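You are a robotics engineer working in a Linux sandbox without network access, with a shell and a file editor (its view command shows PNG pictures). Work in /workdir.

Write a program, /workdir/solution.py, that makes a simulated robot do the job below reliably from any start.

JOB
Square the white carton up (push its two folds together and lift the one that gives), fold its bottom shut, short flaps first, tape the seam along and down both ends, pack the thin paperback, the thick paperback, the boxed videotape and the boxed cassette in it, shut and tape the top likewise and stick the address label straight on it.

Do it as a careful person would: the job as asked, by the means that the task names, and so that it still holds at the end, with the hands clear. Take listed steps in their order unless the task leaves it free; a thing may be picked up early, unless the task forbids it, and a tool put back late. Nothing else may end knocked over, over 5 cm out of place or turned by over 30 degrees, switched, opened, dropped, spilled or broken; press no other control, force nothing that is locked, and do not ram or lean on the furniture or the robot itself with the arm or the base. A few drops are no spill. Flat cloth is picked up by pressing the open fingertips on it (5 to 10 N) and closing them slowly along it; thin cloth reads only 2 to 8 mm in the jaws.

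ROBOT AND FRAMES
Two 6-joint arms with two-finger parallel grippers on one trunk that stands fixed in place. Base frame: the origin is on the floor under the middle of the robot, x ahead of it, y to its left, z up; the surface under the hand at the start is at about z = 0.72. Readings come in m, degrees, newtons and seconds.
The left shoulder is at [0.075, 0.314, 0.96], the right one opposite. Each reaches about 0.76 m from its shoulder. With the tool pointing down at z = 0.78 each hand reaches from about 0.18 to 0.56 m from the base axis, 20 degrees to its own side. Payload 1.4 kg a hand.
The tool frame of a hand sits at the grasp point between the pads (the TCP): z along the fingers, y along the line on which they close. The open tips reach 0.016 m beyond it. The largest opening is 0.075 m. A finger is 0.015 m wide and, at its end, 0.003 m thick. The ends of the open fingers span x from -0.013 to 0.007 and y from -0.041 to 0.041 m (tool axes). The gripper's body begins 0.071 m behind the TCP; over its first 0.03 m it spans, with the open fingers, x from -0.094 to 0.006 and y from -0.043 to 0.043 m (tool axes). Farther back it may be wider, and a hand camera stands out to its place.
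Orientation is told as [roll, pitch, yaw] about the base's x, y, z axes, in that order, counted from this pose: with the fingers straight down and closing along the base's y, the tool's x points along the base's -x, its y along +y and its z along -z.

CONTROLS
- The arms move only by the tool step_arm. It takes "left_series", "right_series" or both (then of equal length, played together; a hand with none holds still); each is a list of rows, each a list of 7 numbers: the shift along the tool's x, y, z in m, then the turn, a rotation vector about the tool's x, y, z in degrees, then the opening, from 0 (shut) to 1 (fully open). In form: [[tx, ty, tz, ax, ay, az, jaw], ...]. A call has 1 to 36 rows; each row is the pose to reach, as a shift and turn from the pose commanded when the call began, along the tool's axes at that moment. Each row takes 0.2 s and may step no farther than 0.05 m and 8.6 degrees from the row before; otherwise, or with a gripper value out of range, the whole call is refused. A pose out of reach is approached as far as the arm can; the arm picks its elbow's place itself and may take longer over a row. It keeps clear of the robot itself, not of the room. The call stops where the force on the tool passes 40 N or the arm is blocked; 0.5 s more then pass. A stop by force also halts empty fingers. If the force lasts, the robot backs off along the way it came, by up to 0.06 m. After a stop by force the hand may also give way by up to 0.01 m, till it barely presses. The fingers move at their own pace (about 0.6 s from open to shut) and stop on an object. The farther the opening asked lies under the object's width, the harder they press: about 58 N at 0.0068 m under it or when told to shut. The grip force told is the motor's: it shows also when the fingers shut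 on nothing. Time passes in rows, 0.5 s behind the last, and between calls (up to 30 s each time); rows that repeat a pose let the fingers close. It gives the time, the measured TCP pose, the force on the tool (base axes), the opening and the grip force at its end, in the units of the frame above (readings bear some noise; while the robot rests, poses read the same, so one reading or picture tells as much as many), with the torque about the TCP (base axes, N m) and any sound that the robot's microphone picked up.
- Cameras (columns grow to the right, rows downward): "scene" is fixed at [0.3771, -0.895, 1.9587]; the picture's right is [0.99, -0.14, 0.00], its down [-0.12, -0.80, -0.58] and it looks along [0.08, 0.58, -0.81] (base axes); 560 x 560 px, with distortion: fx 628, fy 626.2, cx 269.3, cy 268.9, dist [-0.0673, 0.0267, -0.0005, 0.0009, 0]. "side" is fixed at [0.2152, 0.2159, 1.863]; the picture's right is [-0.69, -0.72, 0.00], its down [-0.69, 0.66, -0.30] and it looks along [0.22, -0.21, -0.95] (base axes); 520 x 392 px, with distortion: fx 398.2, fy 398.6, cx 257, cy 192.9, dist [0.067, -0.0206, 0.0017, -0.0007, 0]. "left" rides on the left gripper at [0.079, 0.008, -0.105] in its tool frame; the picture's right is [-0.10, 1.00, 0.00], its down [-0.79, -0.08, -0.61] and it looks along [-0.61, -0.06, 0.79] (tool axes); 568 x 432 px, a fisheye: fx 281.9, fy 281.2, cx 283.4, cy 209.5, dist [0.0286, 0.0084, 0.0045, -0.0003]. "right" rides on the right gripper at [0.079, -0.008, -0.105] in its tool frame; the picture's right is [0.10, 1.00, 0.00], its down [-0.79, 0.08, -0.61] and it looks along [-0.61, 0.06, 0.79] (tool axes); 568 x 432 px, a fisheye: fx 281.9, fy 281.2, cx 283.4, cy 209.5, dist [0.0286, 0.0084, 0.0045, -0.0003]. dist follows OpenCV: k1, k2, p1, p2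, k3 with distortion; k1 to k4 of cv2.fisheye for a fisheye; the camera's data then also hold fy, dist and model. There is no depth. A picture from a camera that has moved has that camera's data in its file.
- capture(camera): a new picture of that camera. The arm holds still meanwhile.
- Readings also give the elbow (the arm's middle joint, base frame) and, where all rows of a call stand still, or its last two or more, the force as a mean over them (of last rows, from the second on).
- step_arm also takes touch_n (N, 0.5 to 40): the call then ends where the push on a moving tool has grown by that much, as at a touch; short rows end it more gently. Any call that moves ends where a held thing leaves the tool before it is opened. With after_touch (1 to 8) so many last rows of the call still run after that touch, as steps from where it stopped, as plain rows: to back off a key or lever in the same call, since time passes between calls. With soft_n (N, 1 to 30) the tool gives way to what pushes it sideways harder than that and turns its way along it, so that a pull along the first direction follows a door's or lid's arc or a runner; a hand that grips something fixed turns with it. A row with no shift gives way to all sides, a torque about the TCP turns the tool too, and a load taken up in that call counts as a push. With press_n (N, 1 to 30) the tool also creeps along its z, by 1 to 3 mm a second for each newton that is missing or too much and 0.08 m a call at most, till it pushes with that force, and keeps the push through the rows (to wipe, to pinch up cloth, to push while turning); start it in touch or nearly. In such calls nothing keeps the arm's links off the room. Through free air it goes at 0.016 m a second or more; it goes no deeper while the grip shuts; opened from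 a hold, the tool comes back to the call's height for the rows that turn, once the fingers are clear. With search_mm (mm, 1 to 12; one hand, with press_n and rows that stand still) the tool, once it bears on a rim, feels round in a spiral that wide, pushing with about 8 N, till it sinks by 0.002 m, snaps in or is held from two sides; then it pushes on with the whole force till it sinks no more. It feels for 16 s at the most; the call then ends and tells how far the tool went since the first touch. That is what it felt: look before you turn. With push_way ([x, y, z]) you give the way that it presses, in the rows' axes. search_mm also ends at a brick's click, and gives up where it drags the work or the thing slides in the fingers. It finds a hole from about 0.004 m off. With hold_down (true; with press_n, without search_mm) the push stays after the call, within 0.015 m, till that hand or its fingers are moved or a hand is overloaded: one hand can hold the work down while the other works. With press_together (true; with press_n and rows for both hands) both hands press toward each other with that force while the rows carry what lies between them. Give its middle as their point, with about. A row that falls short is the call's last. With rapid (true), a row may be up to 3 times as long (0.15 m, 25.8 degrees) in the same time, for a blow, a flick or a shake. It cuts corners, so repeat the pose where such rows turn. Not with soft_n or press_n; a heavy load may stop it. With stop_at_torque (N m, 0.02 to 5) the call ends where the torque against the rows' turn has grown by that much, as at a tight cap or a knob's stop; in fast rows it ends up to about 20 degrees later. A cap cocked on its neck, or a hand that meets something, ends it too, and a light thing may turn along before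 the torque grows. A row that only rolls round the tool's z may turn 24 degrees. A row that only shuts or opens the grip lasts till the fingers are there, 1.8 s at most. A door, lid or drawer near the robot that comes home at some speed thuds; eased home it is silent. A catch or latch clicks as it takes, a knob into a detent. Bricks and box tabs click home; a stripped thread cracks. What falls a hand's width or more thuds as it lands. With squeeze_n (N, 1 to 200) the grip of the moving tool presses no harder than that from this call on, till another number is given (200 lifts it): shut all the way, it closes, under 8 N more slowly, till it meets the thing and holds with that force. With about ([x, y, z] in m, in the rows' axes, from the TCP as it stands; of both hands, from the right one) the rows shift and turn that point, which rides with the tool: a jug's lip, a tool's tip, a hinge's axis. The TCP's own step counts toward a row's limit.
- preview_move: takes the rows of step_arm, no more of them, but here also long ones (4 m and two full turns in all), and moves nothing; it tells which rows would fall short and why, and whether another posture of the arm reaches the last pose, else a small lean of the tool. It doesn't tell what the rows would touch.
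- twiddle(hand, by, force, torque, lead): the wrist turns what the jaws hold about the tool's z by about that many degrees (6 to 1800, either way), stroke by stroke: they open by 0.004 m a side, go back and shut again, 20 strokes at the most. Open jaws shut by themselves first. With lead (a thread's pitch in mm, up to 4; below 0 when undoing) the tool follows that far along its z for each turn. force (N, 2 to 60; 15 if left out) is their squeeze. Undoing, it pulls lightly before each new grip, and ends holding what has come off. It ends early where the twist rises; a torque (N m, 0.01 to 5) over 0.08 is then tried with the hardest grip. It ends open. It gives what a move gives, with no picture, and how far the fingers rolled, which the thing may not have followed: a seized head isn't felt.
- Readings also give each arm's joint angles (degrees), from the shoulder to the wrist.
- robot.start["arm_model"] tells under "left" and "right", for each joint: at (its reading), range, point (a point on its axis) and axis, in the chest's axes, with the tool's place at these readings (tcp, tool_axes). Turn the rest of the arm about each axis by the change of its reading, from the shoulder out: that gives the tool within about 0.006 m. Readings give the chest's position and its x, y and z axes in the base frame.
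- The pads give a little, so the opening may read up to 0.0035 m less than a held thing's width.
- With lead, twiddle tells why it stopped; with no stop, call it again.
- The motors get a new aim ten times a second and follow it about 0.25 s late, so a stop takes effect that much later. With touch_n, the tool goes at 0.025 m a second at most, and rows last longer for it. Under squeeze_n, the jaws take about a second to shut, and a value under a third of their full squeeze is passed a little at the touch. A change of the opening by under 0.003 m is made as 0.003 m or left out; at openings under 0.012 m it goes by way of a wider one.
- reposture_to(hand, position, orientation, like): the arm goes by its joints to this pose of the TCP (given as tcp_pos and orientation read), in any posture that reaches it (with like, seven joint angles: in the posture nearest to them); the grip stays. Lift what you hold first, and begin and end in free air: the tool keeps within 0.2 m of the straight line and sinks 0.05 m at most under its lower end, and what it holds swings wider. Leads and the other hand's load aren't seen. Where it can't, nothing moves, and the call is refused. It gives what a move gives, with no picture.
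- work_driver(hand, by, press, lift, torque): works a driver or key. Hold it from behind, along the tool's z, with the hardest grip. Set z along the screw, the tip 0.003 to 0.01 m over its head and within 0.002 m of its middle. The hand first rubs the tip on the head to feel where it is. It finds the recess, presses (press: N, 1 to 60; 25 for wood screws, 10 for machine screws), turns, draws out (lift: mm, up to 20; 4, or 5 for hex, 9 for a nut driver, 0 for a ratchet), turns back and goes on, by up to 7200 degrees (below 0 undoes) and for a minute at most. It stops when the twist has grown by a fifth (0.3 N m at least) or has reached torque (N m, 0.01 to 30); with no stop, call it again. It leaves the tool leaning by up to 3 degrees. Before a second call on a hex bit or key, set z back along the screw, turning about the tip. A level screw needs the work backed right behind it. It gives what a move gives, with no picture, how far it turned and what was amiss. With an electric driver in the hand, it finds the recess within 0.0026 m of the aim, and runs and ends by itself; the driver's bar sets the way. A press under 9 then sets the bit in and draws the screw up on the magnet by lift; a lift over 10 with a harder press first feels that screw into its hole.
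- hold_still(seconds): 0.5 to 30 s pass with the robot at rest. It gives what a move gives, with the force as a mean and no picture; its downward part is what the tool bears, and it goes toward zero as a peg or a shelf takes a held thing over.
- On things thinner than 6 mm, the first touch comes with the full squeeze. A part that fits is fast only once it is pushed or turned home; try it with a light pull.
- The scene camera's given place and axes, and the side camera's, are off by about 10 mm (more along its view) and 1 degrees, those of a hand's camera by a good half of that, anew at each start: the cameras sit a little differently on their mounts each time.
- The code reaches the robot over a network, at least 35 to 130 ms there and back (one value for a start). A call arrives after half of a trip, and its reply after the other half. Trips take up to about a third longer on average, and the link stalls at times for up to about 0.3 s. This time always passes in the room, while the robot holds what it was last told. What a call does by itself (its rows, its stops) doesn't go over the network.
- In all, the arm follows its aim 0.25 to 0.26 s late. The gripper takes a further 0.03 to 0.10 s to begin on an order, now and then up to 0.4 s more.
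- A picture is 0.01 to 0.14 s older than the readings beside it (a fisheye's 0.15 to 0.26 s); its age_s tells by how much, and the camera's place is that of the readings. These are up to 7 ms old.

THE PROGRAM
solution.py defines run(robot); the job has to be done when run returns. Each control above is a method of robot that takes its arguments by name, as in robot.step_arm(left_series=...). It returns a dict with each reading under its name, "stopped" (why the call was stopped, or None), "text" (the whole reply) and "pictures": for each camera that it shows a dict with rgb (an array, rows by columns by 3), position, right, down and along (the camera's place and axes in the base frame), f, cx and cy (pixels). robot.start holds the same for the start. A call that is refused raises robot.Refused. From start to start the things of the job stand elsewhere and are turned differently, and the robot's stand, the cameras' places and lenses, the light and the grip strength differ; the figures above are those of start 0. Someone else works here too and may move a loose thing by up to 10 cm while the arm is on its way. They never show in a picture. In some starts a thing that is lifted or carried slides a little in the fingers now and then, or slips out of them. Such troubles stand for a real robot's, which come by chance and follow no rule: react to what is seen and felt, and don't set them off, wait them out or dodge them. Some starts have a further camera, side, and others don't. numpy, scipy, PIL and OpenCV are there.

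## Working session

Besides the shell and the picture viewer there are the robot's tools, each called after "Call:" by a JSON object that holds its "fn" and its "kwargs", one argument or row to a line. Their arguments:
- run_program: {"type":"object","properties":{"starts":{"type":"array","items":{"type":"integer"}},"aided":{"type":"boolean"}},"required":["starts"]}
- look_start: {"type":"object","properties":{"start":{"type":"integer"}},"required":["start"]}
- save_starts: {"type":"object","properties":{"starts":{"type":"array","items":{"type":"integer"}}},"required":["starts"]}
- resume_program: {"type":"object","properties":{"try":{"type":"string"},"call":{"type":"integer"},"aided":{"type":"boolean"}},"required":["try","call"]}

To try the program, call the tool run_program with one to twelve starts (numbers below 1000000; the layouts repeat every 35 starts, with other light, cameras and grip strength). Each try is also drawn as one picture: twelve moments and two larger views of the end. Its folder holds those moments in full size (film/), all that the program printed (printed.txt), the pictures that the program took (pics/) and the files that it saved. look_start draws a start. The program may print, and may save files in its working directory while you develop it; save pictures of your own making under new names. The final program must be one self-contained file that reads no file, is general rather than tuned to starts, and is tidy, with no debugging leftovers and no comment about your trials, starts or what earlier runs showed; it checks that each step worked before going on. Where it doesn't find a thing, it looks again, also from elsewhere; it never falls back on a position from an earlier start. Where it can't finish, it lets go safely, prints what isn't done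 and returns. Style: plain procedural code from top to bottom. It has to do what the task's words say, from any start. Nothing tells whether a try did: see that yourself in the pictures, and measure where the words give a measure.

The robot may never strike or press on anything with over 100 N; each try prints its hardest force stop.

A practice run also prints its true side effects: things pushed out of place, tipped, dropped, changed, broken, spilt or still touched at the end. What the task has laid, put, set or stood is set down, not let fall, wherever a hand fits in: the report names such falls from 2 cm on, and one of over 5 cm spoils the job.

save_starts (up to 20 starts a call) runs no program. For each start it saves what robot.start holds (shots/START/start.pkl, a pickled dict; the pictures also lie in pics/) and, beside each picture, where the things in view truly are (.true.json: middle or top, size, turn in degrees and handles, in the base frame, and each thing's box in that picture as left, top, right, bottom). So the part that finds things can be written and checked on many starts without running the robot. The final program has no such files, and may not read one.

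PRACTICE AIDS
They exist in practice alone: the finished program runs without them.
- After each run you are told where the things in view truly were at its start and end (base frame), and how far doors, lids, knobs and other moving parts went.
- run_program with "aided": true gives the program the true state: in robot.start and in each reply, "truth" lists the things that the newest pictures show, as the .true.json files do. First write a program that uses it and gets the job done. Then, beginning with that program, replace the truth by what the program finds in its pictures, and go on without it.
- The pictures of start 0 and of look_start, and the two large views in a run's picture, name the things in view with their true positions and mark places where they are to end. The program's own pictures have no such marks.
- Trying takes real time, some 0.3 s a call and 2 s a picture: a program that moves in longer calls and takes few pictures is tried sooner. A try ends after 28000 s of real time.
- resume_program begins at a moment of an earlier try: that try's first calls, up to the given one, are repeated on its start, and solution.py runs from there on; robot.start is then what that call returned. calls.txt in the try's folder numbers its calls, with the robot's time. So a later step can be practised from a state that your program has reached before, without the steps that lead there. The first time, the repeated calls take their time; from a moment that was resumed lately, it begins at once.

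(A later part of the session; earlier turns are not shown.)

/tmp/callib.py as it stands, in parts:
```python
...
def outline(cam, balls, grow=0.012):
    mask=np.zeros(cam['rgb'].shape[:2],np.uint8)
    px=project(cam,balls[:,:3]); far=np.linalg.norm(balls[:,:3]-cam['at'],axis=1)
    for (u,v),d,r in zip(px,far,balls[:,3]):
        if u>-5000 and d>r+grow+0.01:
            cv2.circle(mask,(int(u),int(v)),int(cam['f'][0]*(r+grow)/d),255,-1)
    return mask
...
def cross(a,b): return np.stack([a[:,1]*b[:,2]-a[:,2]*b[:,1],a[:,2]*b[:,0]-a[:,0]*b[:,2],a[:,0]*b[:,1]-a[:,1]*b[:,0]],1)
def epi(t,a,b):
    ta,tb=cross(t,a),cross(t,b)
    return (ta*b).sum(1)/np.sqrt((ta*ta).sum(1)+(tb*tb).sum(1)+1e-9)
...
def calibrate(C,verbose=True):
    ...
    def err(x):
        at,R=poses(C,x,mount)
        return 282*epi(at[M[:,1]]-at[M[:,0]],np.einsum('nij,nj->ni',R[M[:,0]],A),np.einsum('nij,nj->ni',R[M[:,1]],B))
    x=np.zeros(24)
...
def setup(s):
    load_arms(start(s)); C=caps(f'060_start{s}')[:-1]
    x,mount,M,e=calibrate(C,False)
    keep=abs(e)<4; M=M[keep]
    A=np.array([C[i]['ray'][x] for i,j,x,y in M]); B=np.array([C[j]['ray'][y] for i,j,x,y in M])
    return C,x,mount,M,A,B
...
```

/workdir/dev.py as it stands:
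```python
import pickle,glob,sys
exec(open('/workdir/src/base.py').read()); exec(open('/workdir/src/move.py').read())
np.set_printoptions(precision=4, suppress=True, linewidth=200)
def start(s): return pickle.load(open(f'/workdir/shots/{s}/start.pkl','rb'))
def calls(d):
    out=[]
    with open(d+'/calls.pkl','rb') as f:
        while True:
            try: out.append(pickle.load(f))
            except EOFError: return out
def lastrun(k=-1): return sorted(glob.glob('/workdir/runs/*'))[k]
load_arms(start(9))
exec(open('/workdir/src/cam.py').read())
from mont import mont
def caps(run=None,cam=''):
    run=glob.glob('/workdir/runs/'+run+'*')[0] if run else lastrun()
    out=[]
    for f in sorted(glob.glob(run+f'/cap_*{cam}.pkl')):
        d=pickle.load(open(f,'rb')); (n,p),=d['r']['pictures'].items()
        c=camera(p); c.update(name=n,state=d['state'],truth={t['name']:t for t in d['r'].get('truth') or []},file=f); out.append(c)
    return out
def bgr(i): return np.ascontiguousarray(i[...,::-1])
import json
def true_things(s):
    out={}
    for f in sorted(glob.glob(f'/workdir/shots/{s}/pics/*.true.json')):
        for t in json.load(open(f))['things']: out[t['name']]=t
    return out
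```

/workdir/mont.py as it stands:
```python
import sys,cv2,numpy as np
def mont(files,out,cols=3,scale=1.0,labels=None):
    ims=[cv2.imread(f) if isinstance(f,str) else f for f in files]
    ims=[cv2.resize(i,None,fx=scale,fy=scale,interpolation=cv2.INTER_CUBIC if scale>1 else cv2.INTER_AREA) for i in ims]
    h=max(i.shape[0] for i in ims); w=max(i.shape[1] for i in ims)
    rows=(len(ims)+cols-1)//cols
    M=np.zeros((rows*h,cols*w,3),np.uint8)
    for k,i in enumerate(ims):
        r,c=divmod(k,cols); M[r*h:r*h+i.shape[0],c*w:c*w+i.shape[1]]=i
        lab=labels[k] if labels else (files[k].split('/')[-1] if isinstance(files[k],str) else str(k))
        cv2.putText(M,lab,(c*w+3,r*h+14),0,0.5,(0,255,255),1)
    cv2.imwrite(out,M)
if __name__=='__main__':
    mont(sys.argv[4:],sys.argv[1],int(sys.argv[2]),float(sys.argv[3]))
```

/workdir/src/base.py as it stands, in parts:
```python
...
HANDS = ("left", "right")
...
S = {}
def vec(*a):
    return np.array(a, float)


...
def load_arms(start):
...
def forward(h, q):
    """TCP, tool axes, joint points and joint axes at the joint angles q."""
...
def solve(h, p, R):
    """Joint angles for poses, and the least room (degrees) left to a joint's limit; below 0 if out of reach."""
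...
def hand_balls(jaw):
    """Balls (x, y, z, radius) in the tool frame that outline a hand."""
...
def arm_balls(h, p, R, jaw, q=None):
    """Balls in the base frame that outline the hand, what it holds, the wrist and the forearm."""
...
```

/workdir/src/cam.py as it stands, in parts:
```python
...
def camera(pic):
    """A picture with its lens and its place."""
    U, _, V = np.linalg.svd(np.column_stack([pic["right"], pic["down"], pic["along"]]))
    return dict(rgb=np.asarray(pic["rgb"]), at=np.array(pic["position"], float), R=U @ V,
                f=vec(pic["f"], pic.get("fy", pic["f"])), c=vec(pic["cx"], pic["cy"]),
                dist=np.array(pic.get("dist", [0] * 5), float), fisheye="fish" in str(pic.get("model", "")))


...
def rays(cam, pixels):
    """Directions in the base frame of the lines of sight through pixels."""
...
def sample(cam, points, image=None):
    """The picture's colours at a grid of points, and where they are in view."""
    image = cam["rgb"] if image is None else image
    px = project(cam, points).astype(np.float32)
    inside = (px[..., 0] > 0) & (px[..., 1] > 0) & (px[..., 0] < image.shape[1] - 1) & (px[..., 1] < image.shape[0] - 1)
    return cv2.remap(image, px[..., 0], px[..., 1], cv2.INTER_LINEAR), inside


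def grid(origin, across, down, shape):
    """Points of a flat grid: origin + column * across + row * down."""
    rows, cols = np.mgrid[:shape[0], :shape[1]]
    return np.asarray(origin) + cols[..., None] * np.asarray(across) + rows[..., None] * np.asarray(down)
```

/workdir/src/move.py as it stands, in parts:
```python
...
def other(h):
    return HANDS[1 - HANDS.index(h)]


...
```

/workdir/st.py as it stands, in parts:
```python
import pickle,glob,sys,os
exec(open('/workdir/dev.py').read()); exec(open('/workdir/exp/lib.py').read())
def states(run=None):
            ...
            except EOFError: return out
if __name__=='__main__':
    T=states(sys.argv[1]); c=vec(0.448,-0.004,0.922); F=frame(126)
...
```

```bash
cd /workdir; cat > src/calib.py <<'E'


# ---------------------------------------------------------------- calibration

SURVEY = [(-21, 10, 85, 75, 70, -5), (-17, 13, 74, 75, 88, -79), (10, -2, 122, 27, 125, -71),
          (5, 15, 70, 80, 100, 80), (13, -30, 120, 73, 93, 69), (22, -15, 115, 52, 65, 5),
          (35, -8, 87, 78, 79, 77), (47, 7, 103, 64, 92, 35), (46, -1, 70, 76, 127, -87)]


def features(cam):
    """Lines of sight (camera axes) and descriptors of a picture's features."""
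    grey = cv2.createCLAHE(2.0, (4, 4)).apply(cv2.cvtColor(cam["rgb"], cv2.COLOR_RGB2GRAY))
    keys, found = cv2.SIFT_create(1500, contrastThreshold=0.02).detectAndCompute(grey, 255 - cam["hidden"])
    return rays(cam, np.array([k.pt for k in keys]) - 0.25) @ cam["R"], np.sqrt(found / found.sum(1, keepdims=True))


def matches(cams):
    """Features seen in two pictures: the pictures' numbers and the two lines of sight."""
    found, parts = [features(c) for c in cams], []
    for i, (a, about_a) in enumerate(found):
        for j, (b, about_b) in enumerate(found[:i]):
            unlike = np.maximum(1 - about_a @ about_b.T, 0)
            best, two = unlike.argmin(1), np.partition(unlike, 1, axis=1)
            sure = np.flatnonzero((two[:, 0] < 0.64 * two[:, 1]) & (unlike.argmin(0)[best] == np.arange(len(best))))
            parts.append((np.full(len(sure), i), np.full(len(sure), j), a[sure], b[best[sure]]))
    return [np.concatenate(part) for part in zip(*parts)]
E
cat > /tmp/g1.py <<'E'
exec(open('/tmp/callib.py').read())
exec(open('/workdir/src/calib.py').read())
def rv(v): return cv2.Rodrigues(np.radians(np.asarray(v,float)))[0]
def torque(h,q):
    p,R,pts,dirs=forward(h,q); out=np.zeros(6)
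    for k,m,c in ((1,1.0,(pts[1]+pts[2])/2),(2,0.9,(pts[2]+pts[3])/2),(3,0.4,pts[4]),(4,0.4,pts[5]),(5,0.7,p+R@vec(-0.03,0,-0.09))):
        out[:k+1]+=np.cross(dirs[:k+1],c-pts[:k+1])@vec(0,0,-9.8*m)
    return out
FLEX=vec(0,0.04,0.08,0.26,0.7,0.7); SLACK=vec(0.07,0.05,0,0,0.08,0.11)
PR=np.array([1,.7,1,2.5,2.5,2.5, 5,5,5,.5,.5,.5, 6,6,4,.5,.5,.01])
def calib(s):
    load_arms(start(s)); C=caps(f'060_start{s}')[:-1]; t0=time.time()
    for c in C:
        h=c['name']; st=c['state']; o=other(h); own=hand_balls(1.0)[:-7]
        c['hidden']=outline(c,np.c_[st[h]['p']+own[:,:3]@st[h]['R'].T,own[:,3]],0.008)|outline(c,arm_balls(o,st[o]['p'],st[o]['R'],1.0),0.035)
        q=(st[h]['q']+solve(h,st[h]['p'],st[h]['R'])[0])/2
        c['q']=q+FLEX*torque(h,q)-SLACK*np.tanh((solve(h,*st[h]['aim'])[0]-q)/0.2)
    mount={h:(np.mean([c['state'][h]['R'].T@(c['at']-c['state'][h]['p']) for c in C if c['name']==h],0),
              Rotation.from_matrix([c['state'][h]['R'].T@c['R'] for c in C if c['name']==h]).mean().as_matrix()) for h in HANDS}
    i,j,A,B=matches(C)
    def P(x):
        at,Rs=[],[]
        for c,n in zip(C,x[36:].reshape(-1,6)):
            h=c['name']; z=x[18*HANDS.index(h):][:18]; p,R,_,_=forward(h,c['q']+z[:6]); b=S[h]['point'][0]; T=rv(z[15:])
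            at.append(b+T@(p+R@(mount[h][0]+z[6:9]/1000)-b)+(z[12:15]+n[:3])/1000); Rs.append(T@R@rv(z[9:12]+n[3:])@mount[h][1])
        return np.array(at),np.array(Rs)
    def err(x):
        at,R=P(x); return 282*epi(at[j]-at[i],np.einsum('nij,nj->ni',R[i],A),np.einsum('nij,nj->ni',R[j],B))
    pr=np.r_[PR,PR,np.tile([.7]*3+[.08]*3,18)]; x=np.zeros(len(pr))
    for sc in (12,8,6,4,3,2,1.5,1,.7,.5,.5):
        e=err(x); ok=abs(e)<4*sc+2; i,j,A,B,e=i[ok],j[ok],A[ok],B[ok],e[ok]
        J=np.array([(err(x+d*1e-3)-e)*1e3 for d in np.eye(len(x))]).T; dx=0*x
        for _ in range(4):
            w=1/(1+((e+J@dx)/sc)**2)**2/sc**2; H=(J.T*w)@J+np.diag(pr**-2.); dx=-np.linalg.solve(H,J.T@(w*e)+x/pr**2)
        x=x+dx
    e=err(x); at,R=P(x)
    print(s,len(e),np.median(abs(e)).round(3),round(time.time()-t0,1),'s; noise',x[36:].reshape(-1,6).std(0).round(2)); print(x[:36].reshape(2,18).round(2))
    a,b=np.einsum('nij,nj->ni',R[i],A),np.einsum('nij,nj->ni',R[j],B); n=np.cross(a,b); la=(np.cross(at[j]-at[i],b)*n).sum(1)/(n*n).sum(1); X=at[i]+a*la[:,None]
    ok=(abs(e)<1)&(np.linalg.norm(n,axis=1)>0.15)&(la>0.15)
    for c,p,r in zip(C,at,R): c['at'],c['R']=p,r
    return C,x,mount,X[ok],np.linalg.norm(n,axis=1)[ok],la[ok],H
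if __name__=='__main__':
  out={}; ims=[]
  for s in (9,0,6,13,20,27):
    C,x,mount,X,par,la,H=calib(s); out[s]=(C,x,mount,X,par,la)
    m=abs(X[:,2]-0.725)<0.02; print(np.histogram(X[m,2],np.arange(0.71,0.741,0.001))[0])
    m2=abs(X[:,2])<0.03; print('floor',m2.sum(),np.linalg.lstsq(np.c_[X[m2,:2],np.ones(m2.sum())],X[m2,2],rcond=None)[0])
    im=np.zeros((400,700,3),np.uint8)
    for p in X[m]:
        col=cv2.applyColorMap(np.uint8([[np.clip((p[2]-0.712)/0.024*255,0,255)]]),cv2.COLORMAP_JET)[0,0]
        cv2.circle(im,(int((0.7-p[1])*500),int((1.0-p[0])*500)),2,col.tolist(),-1)
    ims.append(im)
  pickle.dump(out,open('/tmp/g1.pkl','wb'))
  cv2.imwrite('v/a.png',np.vstack([np.hstack(ims[k:k+2]) for k in (0,2,4)]))
E
python3 /tmp/g1.py
```

```text
9 5355 0.14 7.4 s; noise [0.4  0.39 0.31 0.04 0.07 0.09]
[[-0.74  0.31  0.12  0.42  0.29 -0.23  5.77 -1.98 -8.99  0.59  0.33  0.06  3.97  1.77 -0.34  0.09 -0.45  0.  ]
 [ 0.41 -0.02 -0.44 -3.32 -2.2  -1.52 -0.86 -4.61  5.38  0.2   0.23  0.04 -3.97 -1.77  0.34 -0.03  0.45  0.  ]]
[ 5  7  1 11 18 24 26 29 24 20 37 22 48 50 48 34 44 33 26 10  9 11  4  6  7  8  8 19 26 14 16]
floor 907 [-0.0047  0.0005 -0.0025]
0 4561 0.171 7.4 s; noise [0.34 0.51 0.24 0.08 0.06 0.07]
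[[ 0.26 -0.24  0.14  1.67  0.78 -0.43 -9.1  -3.03 10.14  0.54 -0.15  0.07  2.95 -3.31 -0.28  0.1   0.59 -0.  ]
 [ 1.11  0.75  0.14  0.64  3.82 -3.11  5.96 -0.21 -8.85 -0.31 -0.49 -0.13 -2.95  3.31  0.28 -0.05 -0.59  0.  ]]
[ 7 11 12 16 25 14 16 41 30 27 25 34 29 44 46 81 67 37 18  8  7 11  8  9  9 14 12 11  6  4  3]
floor 294 [-0.0207 -0.0015 -0.0005]
6 5981 0.175 7.9 s; noise [0.36 0.39 0.26 0.04 0.05 0.08]
[[ 0.52  0.2  -0.17 -1.44  1.37  1.83  3.43  0.28 -2.85 -0.41 -0.58 -0.07 -1.46  0.77  0.9  -0.16 -0.   -0.  ]
 [ 0.09  0.28 -0.23 -0.68  0.57  2.24 -2.11  4.7   4.92  0.01 -0.31 -0.01  1.46 -0.77 -0.9   0.01  0.    0.  ]]
[ 7  8  9 10 16 26 40 28 45 49 33 20 40 38 39 45 48 62 40 28 25 16 11 11 17 15 17 34 43 24 22]
floor 55 [ 0.0026 -0.0015 -0.0033]
13 5147 0.155 7.4 s; noise [0.38 0.41 0.37 0.04 0.07 0.09]
[[ 0.14  0.07  0.08  1.05  0.64  0.79  1.07  1.84  2.75 -0.5   0.28 -0.07 -2.31 -1.9  -0.33  0.03 -0.04 -0.  ]
 [-0.53 -0.09  0.4   2.01 -0.65 -3.9  -2.87  0.76 -5.11  0.1   0.4  -0.17  2.31  1.9   0.33  0.02  0.04 -0.  ]]
[14 12 12 11 15 23 27 41 46 37 32 35 36 35 43 54 68 36 47 26  8  9  5 11  7 15 14 21 34 14 14]
floor 429 [-0.0112 -0.0047 -0.0002]
20 4565 0.183 7.2 s; noise [0.31 0.46 0.32 0.04 0.06 0.08]
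[[ 0.5   0.51  0.15 -2.06 -0.84  3.84 -0.26 -0.49  0.97 -0.46 -0.11 -0.14 -4.22  2.27  0.98 -0.05 -0.16 -0.  ]
 [-0.73  0.48 -0.29  2.32  0.41  2.38  6.95  4.81 -2.98 -0.59 -0.3  -0.02  4.22 -2.27 -0.98 -0.11  0.16 -0.  ]]
[ 5 10 11 22 21 20 14 24 16 20 29 24 47 53 58 36 27 15 14 13  6 10  9 16 16 27 12 15  5 11  8]
floor 294 [-0.0282 -0.0036  0.0001]
27 5774 0.142 7.8 s; noise [0.38 0.48 0.38 0.05 0.05 0.08]
[[-0.04  0.19 -0.31  2.05  0.78 -0.63  0.5   2.28 -5.39 -0.12  0.22 -0.02  0.8   0.71 -0.16  0.07  0.04  0.  ]
 [ 0.19  0.53 -0.34  0.73 -0.86  0.25 -3.82  4.05  5.51  0.22 -0.01 -0.07 -0.8  -0.71  0.16 -0.04 -0.04  0.  ]]
[14 12  9 27 18 23 14 20 22 13 29 30 42 58 69 51 38 49 18 22 21 15 14  7  7 16 16 13 15 10  6]
floor 1082 [-0.0152 -0.0022 -0.0009]
```

View /workdir/v/a.png

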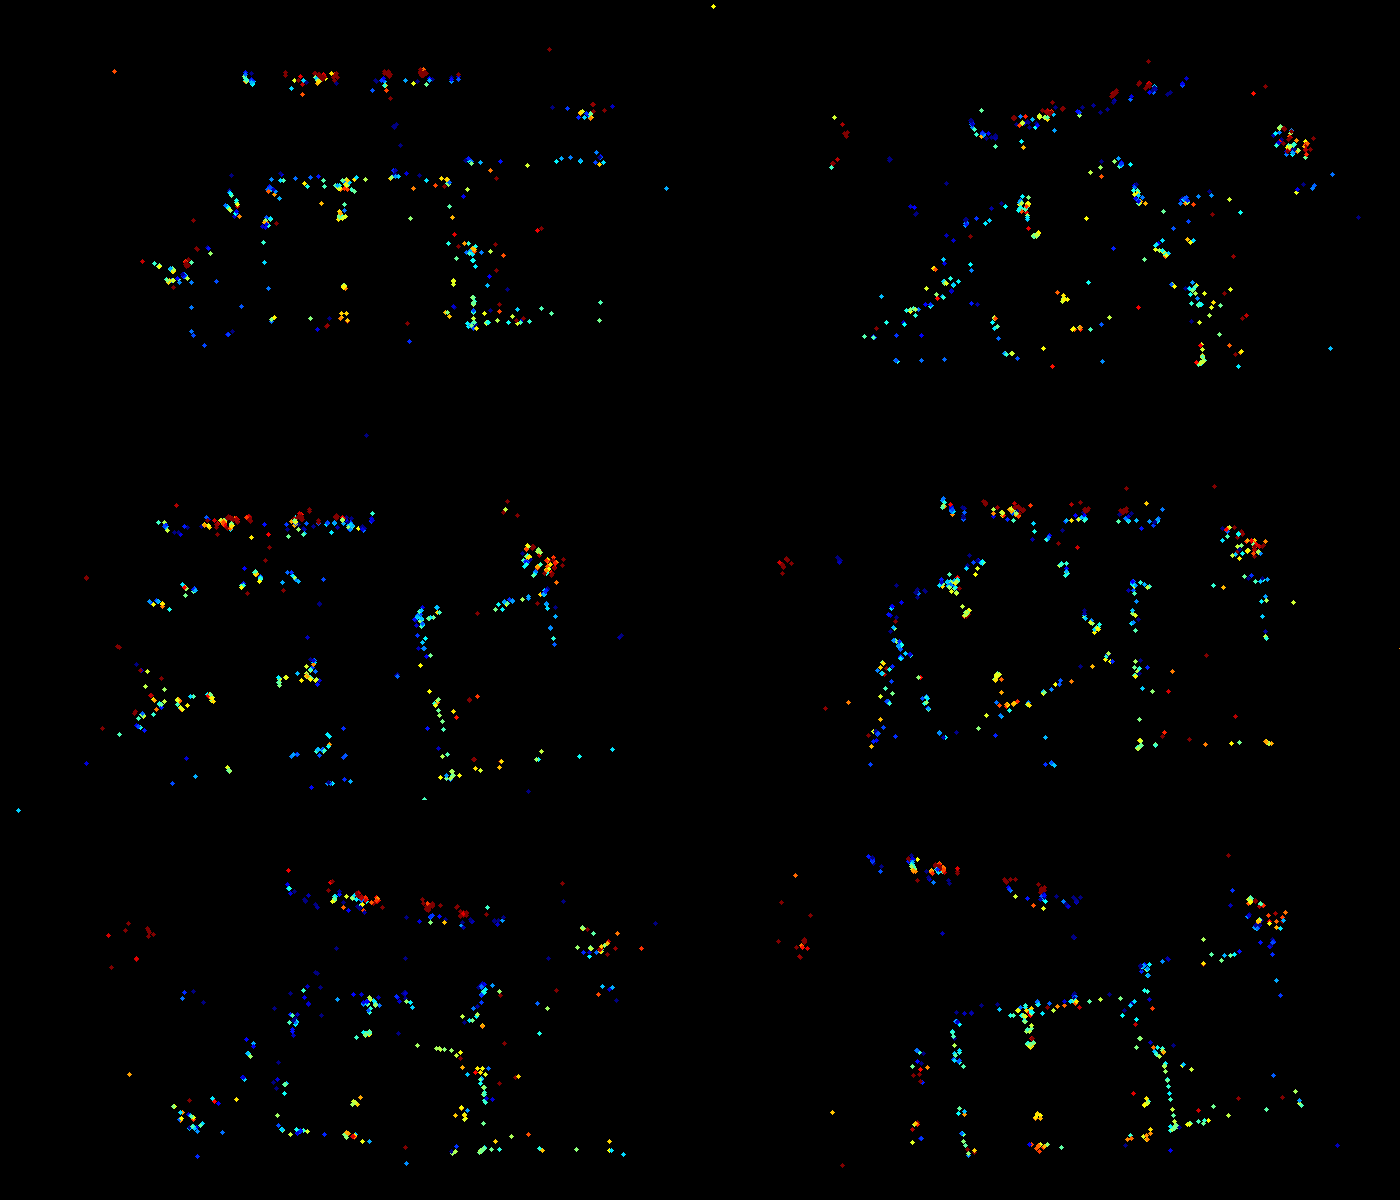

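```bash
cd /workdir; for r in runs/*_start9; do n=$(ls $r/pics 2>/dev/null | grep -E '(left|right).png' | wc -l); m=$(ls $r | grep -c cap_); echo -n "$(basename $r):$n/$m "; done; echo; ls runs/054_start9/pics | head; cat runs/054_start9/pics/$(ls runs/054_start9/pics | grep json | head -1)
```

```text
003_start9:7/0 004_start9:4/0 005_start9:2/0 006_start9:2/0 007_start9:2/0 008_start9:5/0 011_start9:2/0 012_start9:2/3 013_start9:0/0 014_start9:0/4 015_start9:0/5 016_start9:0/3 017_start9:9/8 018_start9:0/0 019_start9:6/4 020_start9:0/0 021_start9:0/0 022_start9:2/0 023_start9:6/4 024_start9:0/0 025_start9:0/0 026_start9:0/0 027_start9:0/0 028_start9:0/7 029_start9:0/4 030_start9:2/10 031_start9:0/7 032_start9:0/7 033_start9:0/9 034_start9:0/9 035_start9:0/9 036_start9:8/17 037_start9:1/12 038_start9:0/1 039_start9:0/1 040_start9:0/6 041_start9:0/1 042_start9:0/3 043_start9:0/1 044_start9:0/11 045_start9:0/12 046_start9:0/6 047_start9:0/5 048_start9:4/11 049_start9:5/18 050_start9:6/19 051_start9:5/3 052_start9:6/20 053_start9:3/8 054_start9:1/4 055_start9:0/9 056_start9:1/5 057_start9:2/12 058_start9:2/25 059_start9:2/16 060_start9:20/19 
220_side.json
220_side.png
221_side.json
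221_side.png
225_side.json
225_side.png
229_side.json
229_side.png
233_right.json
233_right.png
{"position": [0.3421, -0.3379, 1.8452], "right": [0.8899, -0.4561, 0.0], "down": [-0.4315, -0.8419, -0.3242], "along": [0.1479, 0.2885, -0.946], "f": 327.5, "cx": 257.0, "cy": 192.9, "fy": 327.8, "dist": [0.067, -0.0206, 0.0017, -0.0007, 0], "model": "radial", "age_s": 0.025}
```

```bash
cd /workdir; sed -i '/^if __name__/,$d' /tmp/g1.py; cat > /tmp/g2.py <<'E'
exec(open('/tmp/g1.py').read())
C,x,mount,X,par,la=pickle.load(open('/tmp/g1.pkl','rb'))[9]; load_arms(start(9))
F=[features(c) for c in C]
def model(h,q,qc):
    z=x[18*HANDS.index(h):][:18]; p,R,_,_=forward(h,q+z[:6]+FLEX*torque(h,q)-SLACK*np.tanh((qc-q)/0.2)); b=S[h]['point'][0]; T=rv(z[15:])
    return b+T@(p+R@(mount[h][0]+z[6:9]/1000)-b)+z[12:15]/1000, T@R@rv(z[9:12])@mount[h][1], b+T@(p-b)+z[12:15]/1000,T@R
rows_=[]
for r in sorted(glob.glob('runs/0[1-5]*_start9')):
    for c in caps(r[5:]):
        h=c['name']
        if h not in HANDS: continue
        st=c['state'][h]; own=hand_balls(1.0)[:-7]
        c['hidden']=outline(c,np.c_[st['p']+own[:,:3]@st['R'].T,own[:,3]],0.008)
        q=solve(h,st['p'],st['R'])[0]; qc=solve(h,*st['aim'])[0]
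        at,R,p,Rt=model(h,q,qc)
        try: a,da=features(c)
        except Exception: continue
        J,A,B=[],[],[]
        for j,(b,db) in enumerate(F):
            un=np.maximum(1-da@db.T,0); best,two=un.argmin(1),np.partition(un,1,axis=1); ok=np.flatnonzero(two[:,0]<0.6*two[:,1])
            J+=[C[j]['at']]*len(ok); A+=list(a[ok]); B+=list(b[best[ok]]@C[j]['R'].T)
        J,A,B=map(np.array,(J,A,B))
        def err(y): return 282*epi(J-at-y[:3]/1000,A@(rv(y[3:])@R).T,B)
        y=np.zeros(6)
        for sc in (8,4,2,1,.7,.5,.5):
            for _ in range(3):
                e=err(y); w=1/(1+(e/sc)**2)**2/sc**2; Jm=np.array([(err(y+d*1e-3)-e)*1e3 for d in np.eye(6)]).T
                H=(Jm.T*w)@Jm+np.diag([1/100]*3+[1/9]*3); y=y-np.linalg.solve(H,Jm.T@(w*e)+y*([1/100]*3+[1/9]*3))
        n=(abs(err(y))<0.7).sum(); sd=np.sqrt(np.diag(np.linalg.inv(H)))[:3].max()
        if n<60 or sd>1.5: continue
        tipe=y[:3]+1000*(rv(y[3:])@(p-at)-(p-at))
        zz=x[18*HANDS.index(h):][:18]
        dq=solve(h,st['p']+tipe/1000,rv(y[3:])@st['R'])[0]-q
        rows_.append((h,q,qc-q,dq,torque(h,q)))
        print(r[5:8],c['file'][-13:-4],n,'q',np.round(q),'lag',np.round(qc-q,1),'tcp err',np.round(tipe,1),np.round(y[3:],1),'dq',np.round(dq,1))
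pickle.dump(rows_,open('/tmp/g2.pkl','wb'))
E
python3 /tmp/g2.py | cut -c1-220 | awk 'NR%2==1' | head -70
```

```text
017 002_right 98 q [-1. 39. 87. 35. 90. -1.] lag [-0.   0.2  0.2 -0.7 -0.4 -0.7] tcp err [-0.2 -0.8  0.1] [-0.1  0.2 -0. ] dq [-0.1  0.1 -0.3  0.3  0.  -0.1]
017 006_right 144 q [ 13.  53.  70.  26. 124.  43.] lag [-0.   0.2  0.3 -0.8  0.4  0.7] tcp err [ 1.  -0.5  1.7] [0.2 0.4 0.1] dq [-0.2  0.3 -1.1  1.1 -0.3 -0.1]
017 010_right 76 q [-4. 42. 84. 54. 90. -4.] lag [ 0.1  0.3  0.1 -0.4  0.3  0.7] tcp err [ 0.5 -2.  -5. ] [-0.3 -0.6 -0. ] dq [-0.2 -0.   1.2 -1.8  0.2 -0.2]
019 0003_left 207 q [26. 37. 70. 68. 92. 25.] lag [ 0.  -0.   0.6 -0.3  0.5  0.4] tcp err [ 0.6 -0.4  0. ] [-0.1  0.   0.1] dq [-0.   0.2 -0.3  0.1 -0.1  0.1]
019 0007_left 249 q [26. 37. 70. 68. 92. 25.] lag [ 0.  -0.1  0.6 -0.3  0.5  0.4] tcp err [ 0.8  0.1 -0.6] [-0.1  0.   0.1] dq [-0.1  0.1 -0.1 -0.1 -0.1 -0. ]
023 0003_left 485 q [ -8.  -5. 116.  54.  33. -71.] lag [ 0.   0.1  0.1 -0.5 -0.8 -0.2] tcp err [0.8 0.3 0.9] [-0.3  0.   0.2] dq [-0.1  0.1 -0.1 -0.1 -0.2  0.3]
023 0007_left 535 q [ -8.  -5. 116.  54.  33. -71.] lag [-0.   0.1  0.  -0.4 -0.8 -0.3] tcp err [0.3 0.9 0.6] [-0.3 -0.   0.1] dq [-0.3  0.1 -0.1  0.2 -0.4 -0.2]
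030 0032_left 365 q [ 65.  17. 153. -58. 110. -62.] lag [-0.2 -0.7 -0.   0.2 -0.7 -0.9] tcp err [-0.7  0.  -0.3] [ 0.1  0.2 -0.3] dq [-0.  -0.2  0.1  0.2 -0.3  0. ]
036 0052_left 413 q [ 30. -16. 135.   6.  70. -13.] lag [ 0.3  0.2 -0.6 -1.2  0.5  0.2] tcp err [ 1.8  1.3 -0.2] [-0.1  0.1  0.1] dq [-0.5  0.3 -0.1 -0.  -0.4 -0.1]
036 0058_left 401 q [ 31. -14. 134.   6.  71. -13.] lag [ 0.3  0.1 -0.5 -2.   0.4  0.3] tcp err [1.  1.5 0. ] [-0.1  0.1  0.2] dq [-0.4  0.  -0.   0.1 -0.2 -0. ]
036 0064_left 474 q [ 32. -10. 132.   6.  72. -12.] lag [ 0.3 -0.  -0.2 -3.8 -0.1  0.2] tcp err [ 0.3  1.6 -0.1] [-0.1  0.1  0.1] dq [-0.4 -0.1  0.1  0.1 -0.4 -0.1]
036 0070_left 464 q [ 33.  -8. 131.   3.  72. -12.] lag [ 0.2  0.3 -0.3 -2.7  0.2  0.2] tcp err [ 0.  -3.7  6. ] [0.4 0.8 0.8] dq [ 0.9  0.3 -2.1  2.4  1.3  1.1]
048 109_right 259 q [-25.  13. 126.  42.  83.  92.] lag [-0.5 -0.1 -0.1 -1.  -1.3  0.5] tcp err [-1.2  1.8 -2.2] [-0.2 -0.1  2.5] dq [ 0.3  0.3  0.1 -0.4  0.2 -2.2]
049 0129_left 268 q [ 27.   3. 132. -11.  72. -11.] lag [-0.   1.3  0.9 10.8  2.  -0. ] tcp err [ 5.3 -0.7 10.6] [-1.  -1.8  0.1] dq [-0.3 -0.7 -0.4 -1.  -0.3 -0. ]
049 0139_left 242 q [ 27.   3. 132. -11.  72. -11.] lag [-0.   1.3  0.9 10.8  2.  -0. ] tcp err [ 5.9 -0.6 10.4] [-1.1 -1.8  0.1] dq [-0.4 -0.6 -0.5 -1.  -0.4 -0.1]
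049 0147_left 244 q [ 27.   3. 132. -11.  72. -11.] lag [-0.   1.3  0.9 10.8  2.  -0. ] tcp err [ 5.4 -0.9 10.4] [-1.  -1.8  0.1] dq [-0.3 -0.6 -0.4 -1.  -0.3 -0. ]
050 0157_left 289 q [ -45.    8.  126.   72.   38. -113.] lag [ 0.6  0.8  0.5 -0.9 -2.4 -0.9] tcp err [-1.6  1.1 -1.2] [-0.1 -0.3  0.1] dq [-0.6  0.2  0.3  0.1 -0.  -0.9]
050 0165_left 328 q [ -45.    8.  126.   72.   38. -113.] lag [ 0.6  0.8  0.5 -1.  -2.4 -0.9] tcp err [-1.1  0.6 -1. ] [-0.1 -0.3  0.1] dq [-0.5  0.1  0.3 -0.  -0.1 -0.7]
050 0173_left 319 q [ -45.    8.  126.   72.   38. -113.] lag [ 0.6  0.8  0.5 -1.  -2.4 -0.9] tcp err [-0.9  0.9 -0.8] [-0.1 -0.3  0.1] dq [-0.5  0.1  0.2  0.  -0.1 -0.7]
051 008_right 109 q [  1.  48.  74.  35. 108.  90.] lag [ 0.1  0.1  0.4 -1.7  0.6  0.7] tcp err [-3.9 -0.   6.5] [ 0.   0.8 -0.1] dq [ 0.  -0.8 -0.4  2.  -0.   0.1]
052 0165_left 317 q [ -45.    8.  126.   72.   38. -113.] lag [ 0.6  0.7  0.6 -1.  -2.5 -0.8] tcp err [-0.6  0.6 -1.3] [-0.1 -0.3  0.1] dq [-0.4  0.2  0.3 -0.1 -0.2 -0.6]
052 0173_left 313 q [ -45.    8.  126.   72.   38. -113.] lag [ 0.6  0.7  0.6 -1.  -2.5 -0.8] tcp err [-0.8  0.7 -1. ] [-0.1 -0.3  0.1] dq [-0.5  0.2  0.3 -0.  -0.1 -0.7]
052 0181_left 324 q [ -45.    8.  126.   72.   38. -113.] lag [ 0.6  0.7  0.6 -1.  -2.5 -0.9] tcp err [-0.5  0.2 -0.3] [-0.1 -0.3  0.2] dq [-0.3 -0.1  0.3 -0.1 -0.2 -0.4]
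053 0173_left 293 q [ -45.    8.  126.   72.   38. -113.] lag [ 0.6  0.7  0.6 -1.  -2.5 -0.9] tcp err [-0.8  0.6 -1.1] [-0.1 -0.4  0.1] dq [-0.4  0.1  0.3 -0.1 -0.2 -0.6]
056 142_right 86 q [-11.  87.  27. -20.  27.  82.] lag [ 0.  -2.6  3.4 -3.6 -1.6  0.2] tcp err [-5.7  8.3  2. ] [-0.5  0.4 -1.9] dq [ 0.8 -8.1 15.6 -6.5  2.8 -0.8]
057 0167_left 295 q [-46.  13. 103.  65.  40. -91.] lag [ 0.1  0.6  0.3 -0.7 -2.4 -0.5] tcp err [-2.5  2.3  0.6] [-0.1 -0.3  0.1] dq [-0.7  0.1 -0.1  0.7 -0.3 -0.9]
```

```bash
cd /workdir; cat > /tmp/m.py <<'E'
exec(open('/workdir/dev.py').read())
ims=[]
for s in range(40):
    c=camera(start(s)['pictures']['scene'])
    im,_=sample(c,grid((0.85,0.65,0.73),(0,-0.0042,0),(-0.0042,0,0),(155,305)))
    im=bgr(im); cv2.putText(im,str(s),(3,14),0,0.5,(0,0,255),1); ims.append(im)
cv2.imwrite('v/a.png',np.vstack([np.hstack(ims[k:k+5]) for k in range(0,40,5)]))
E
python3 /tmp/m.py
```

```text
(no output)
```

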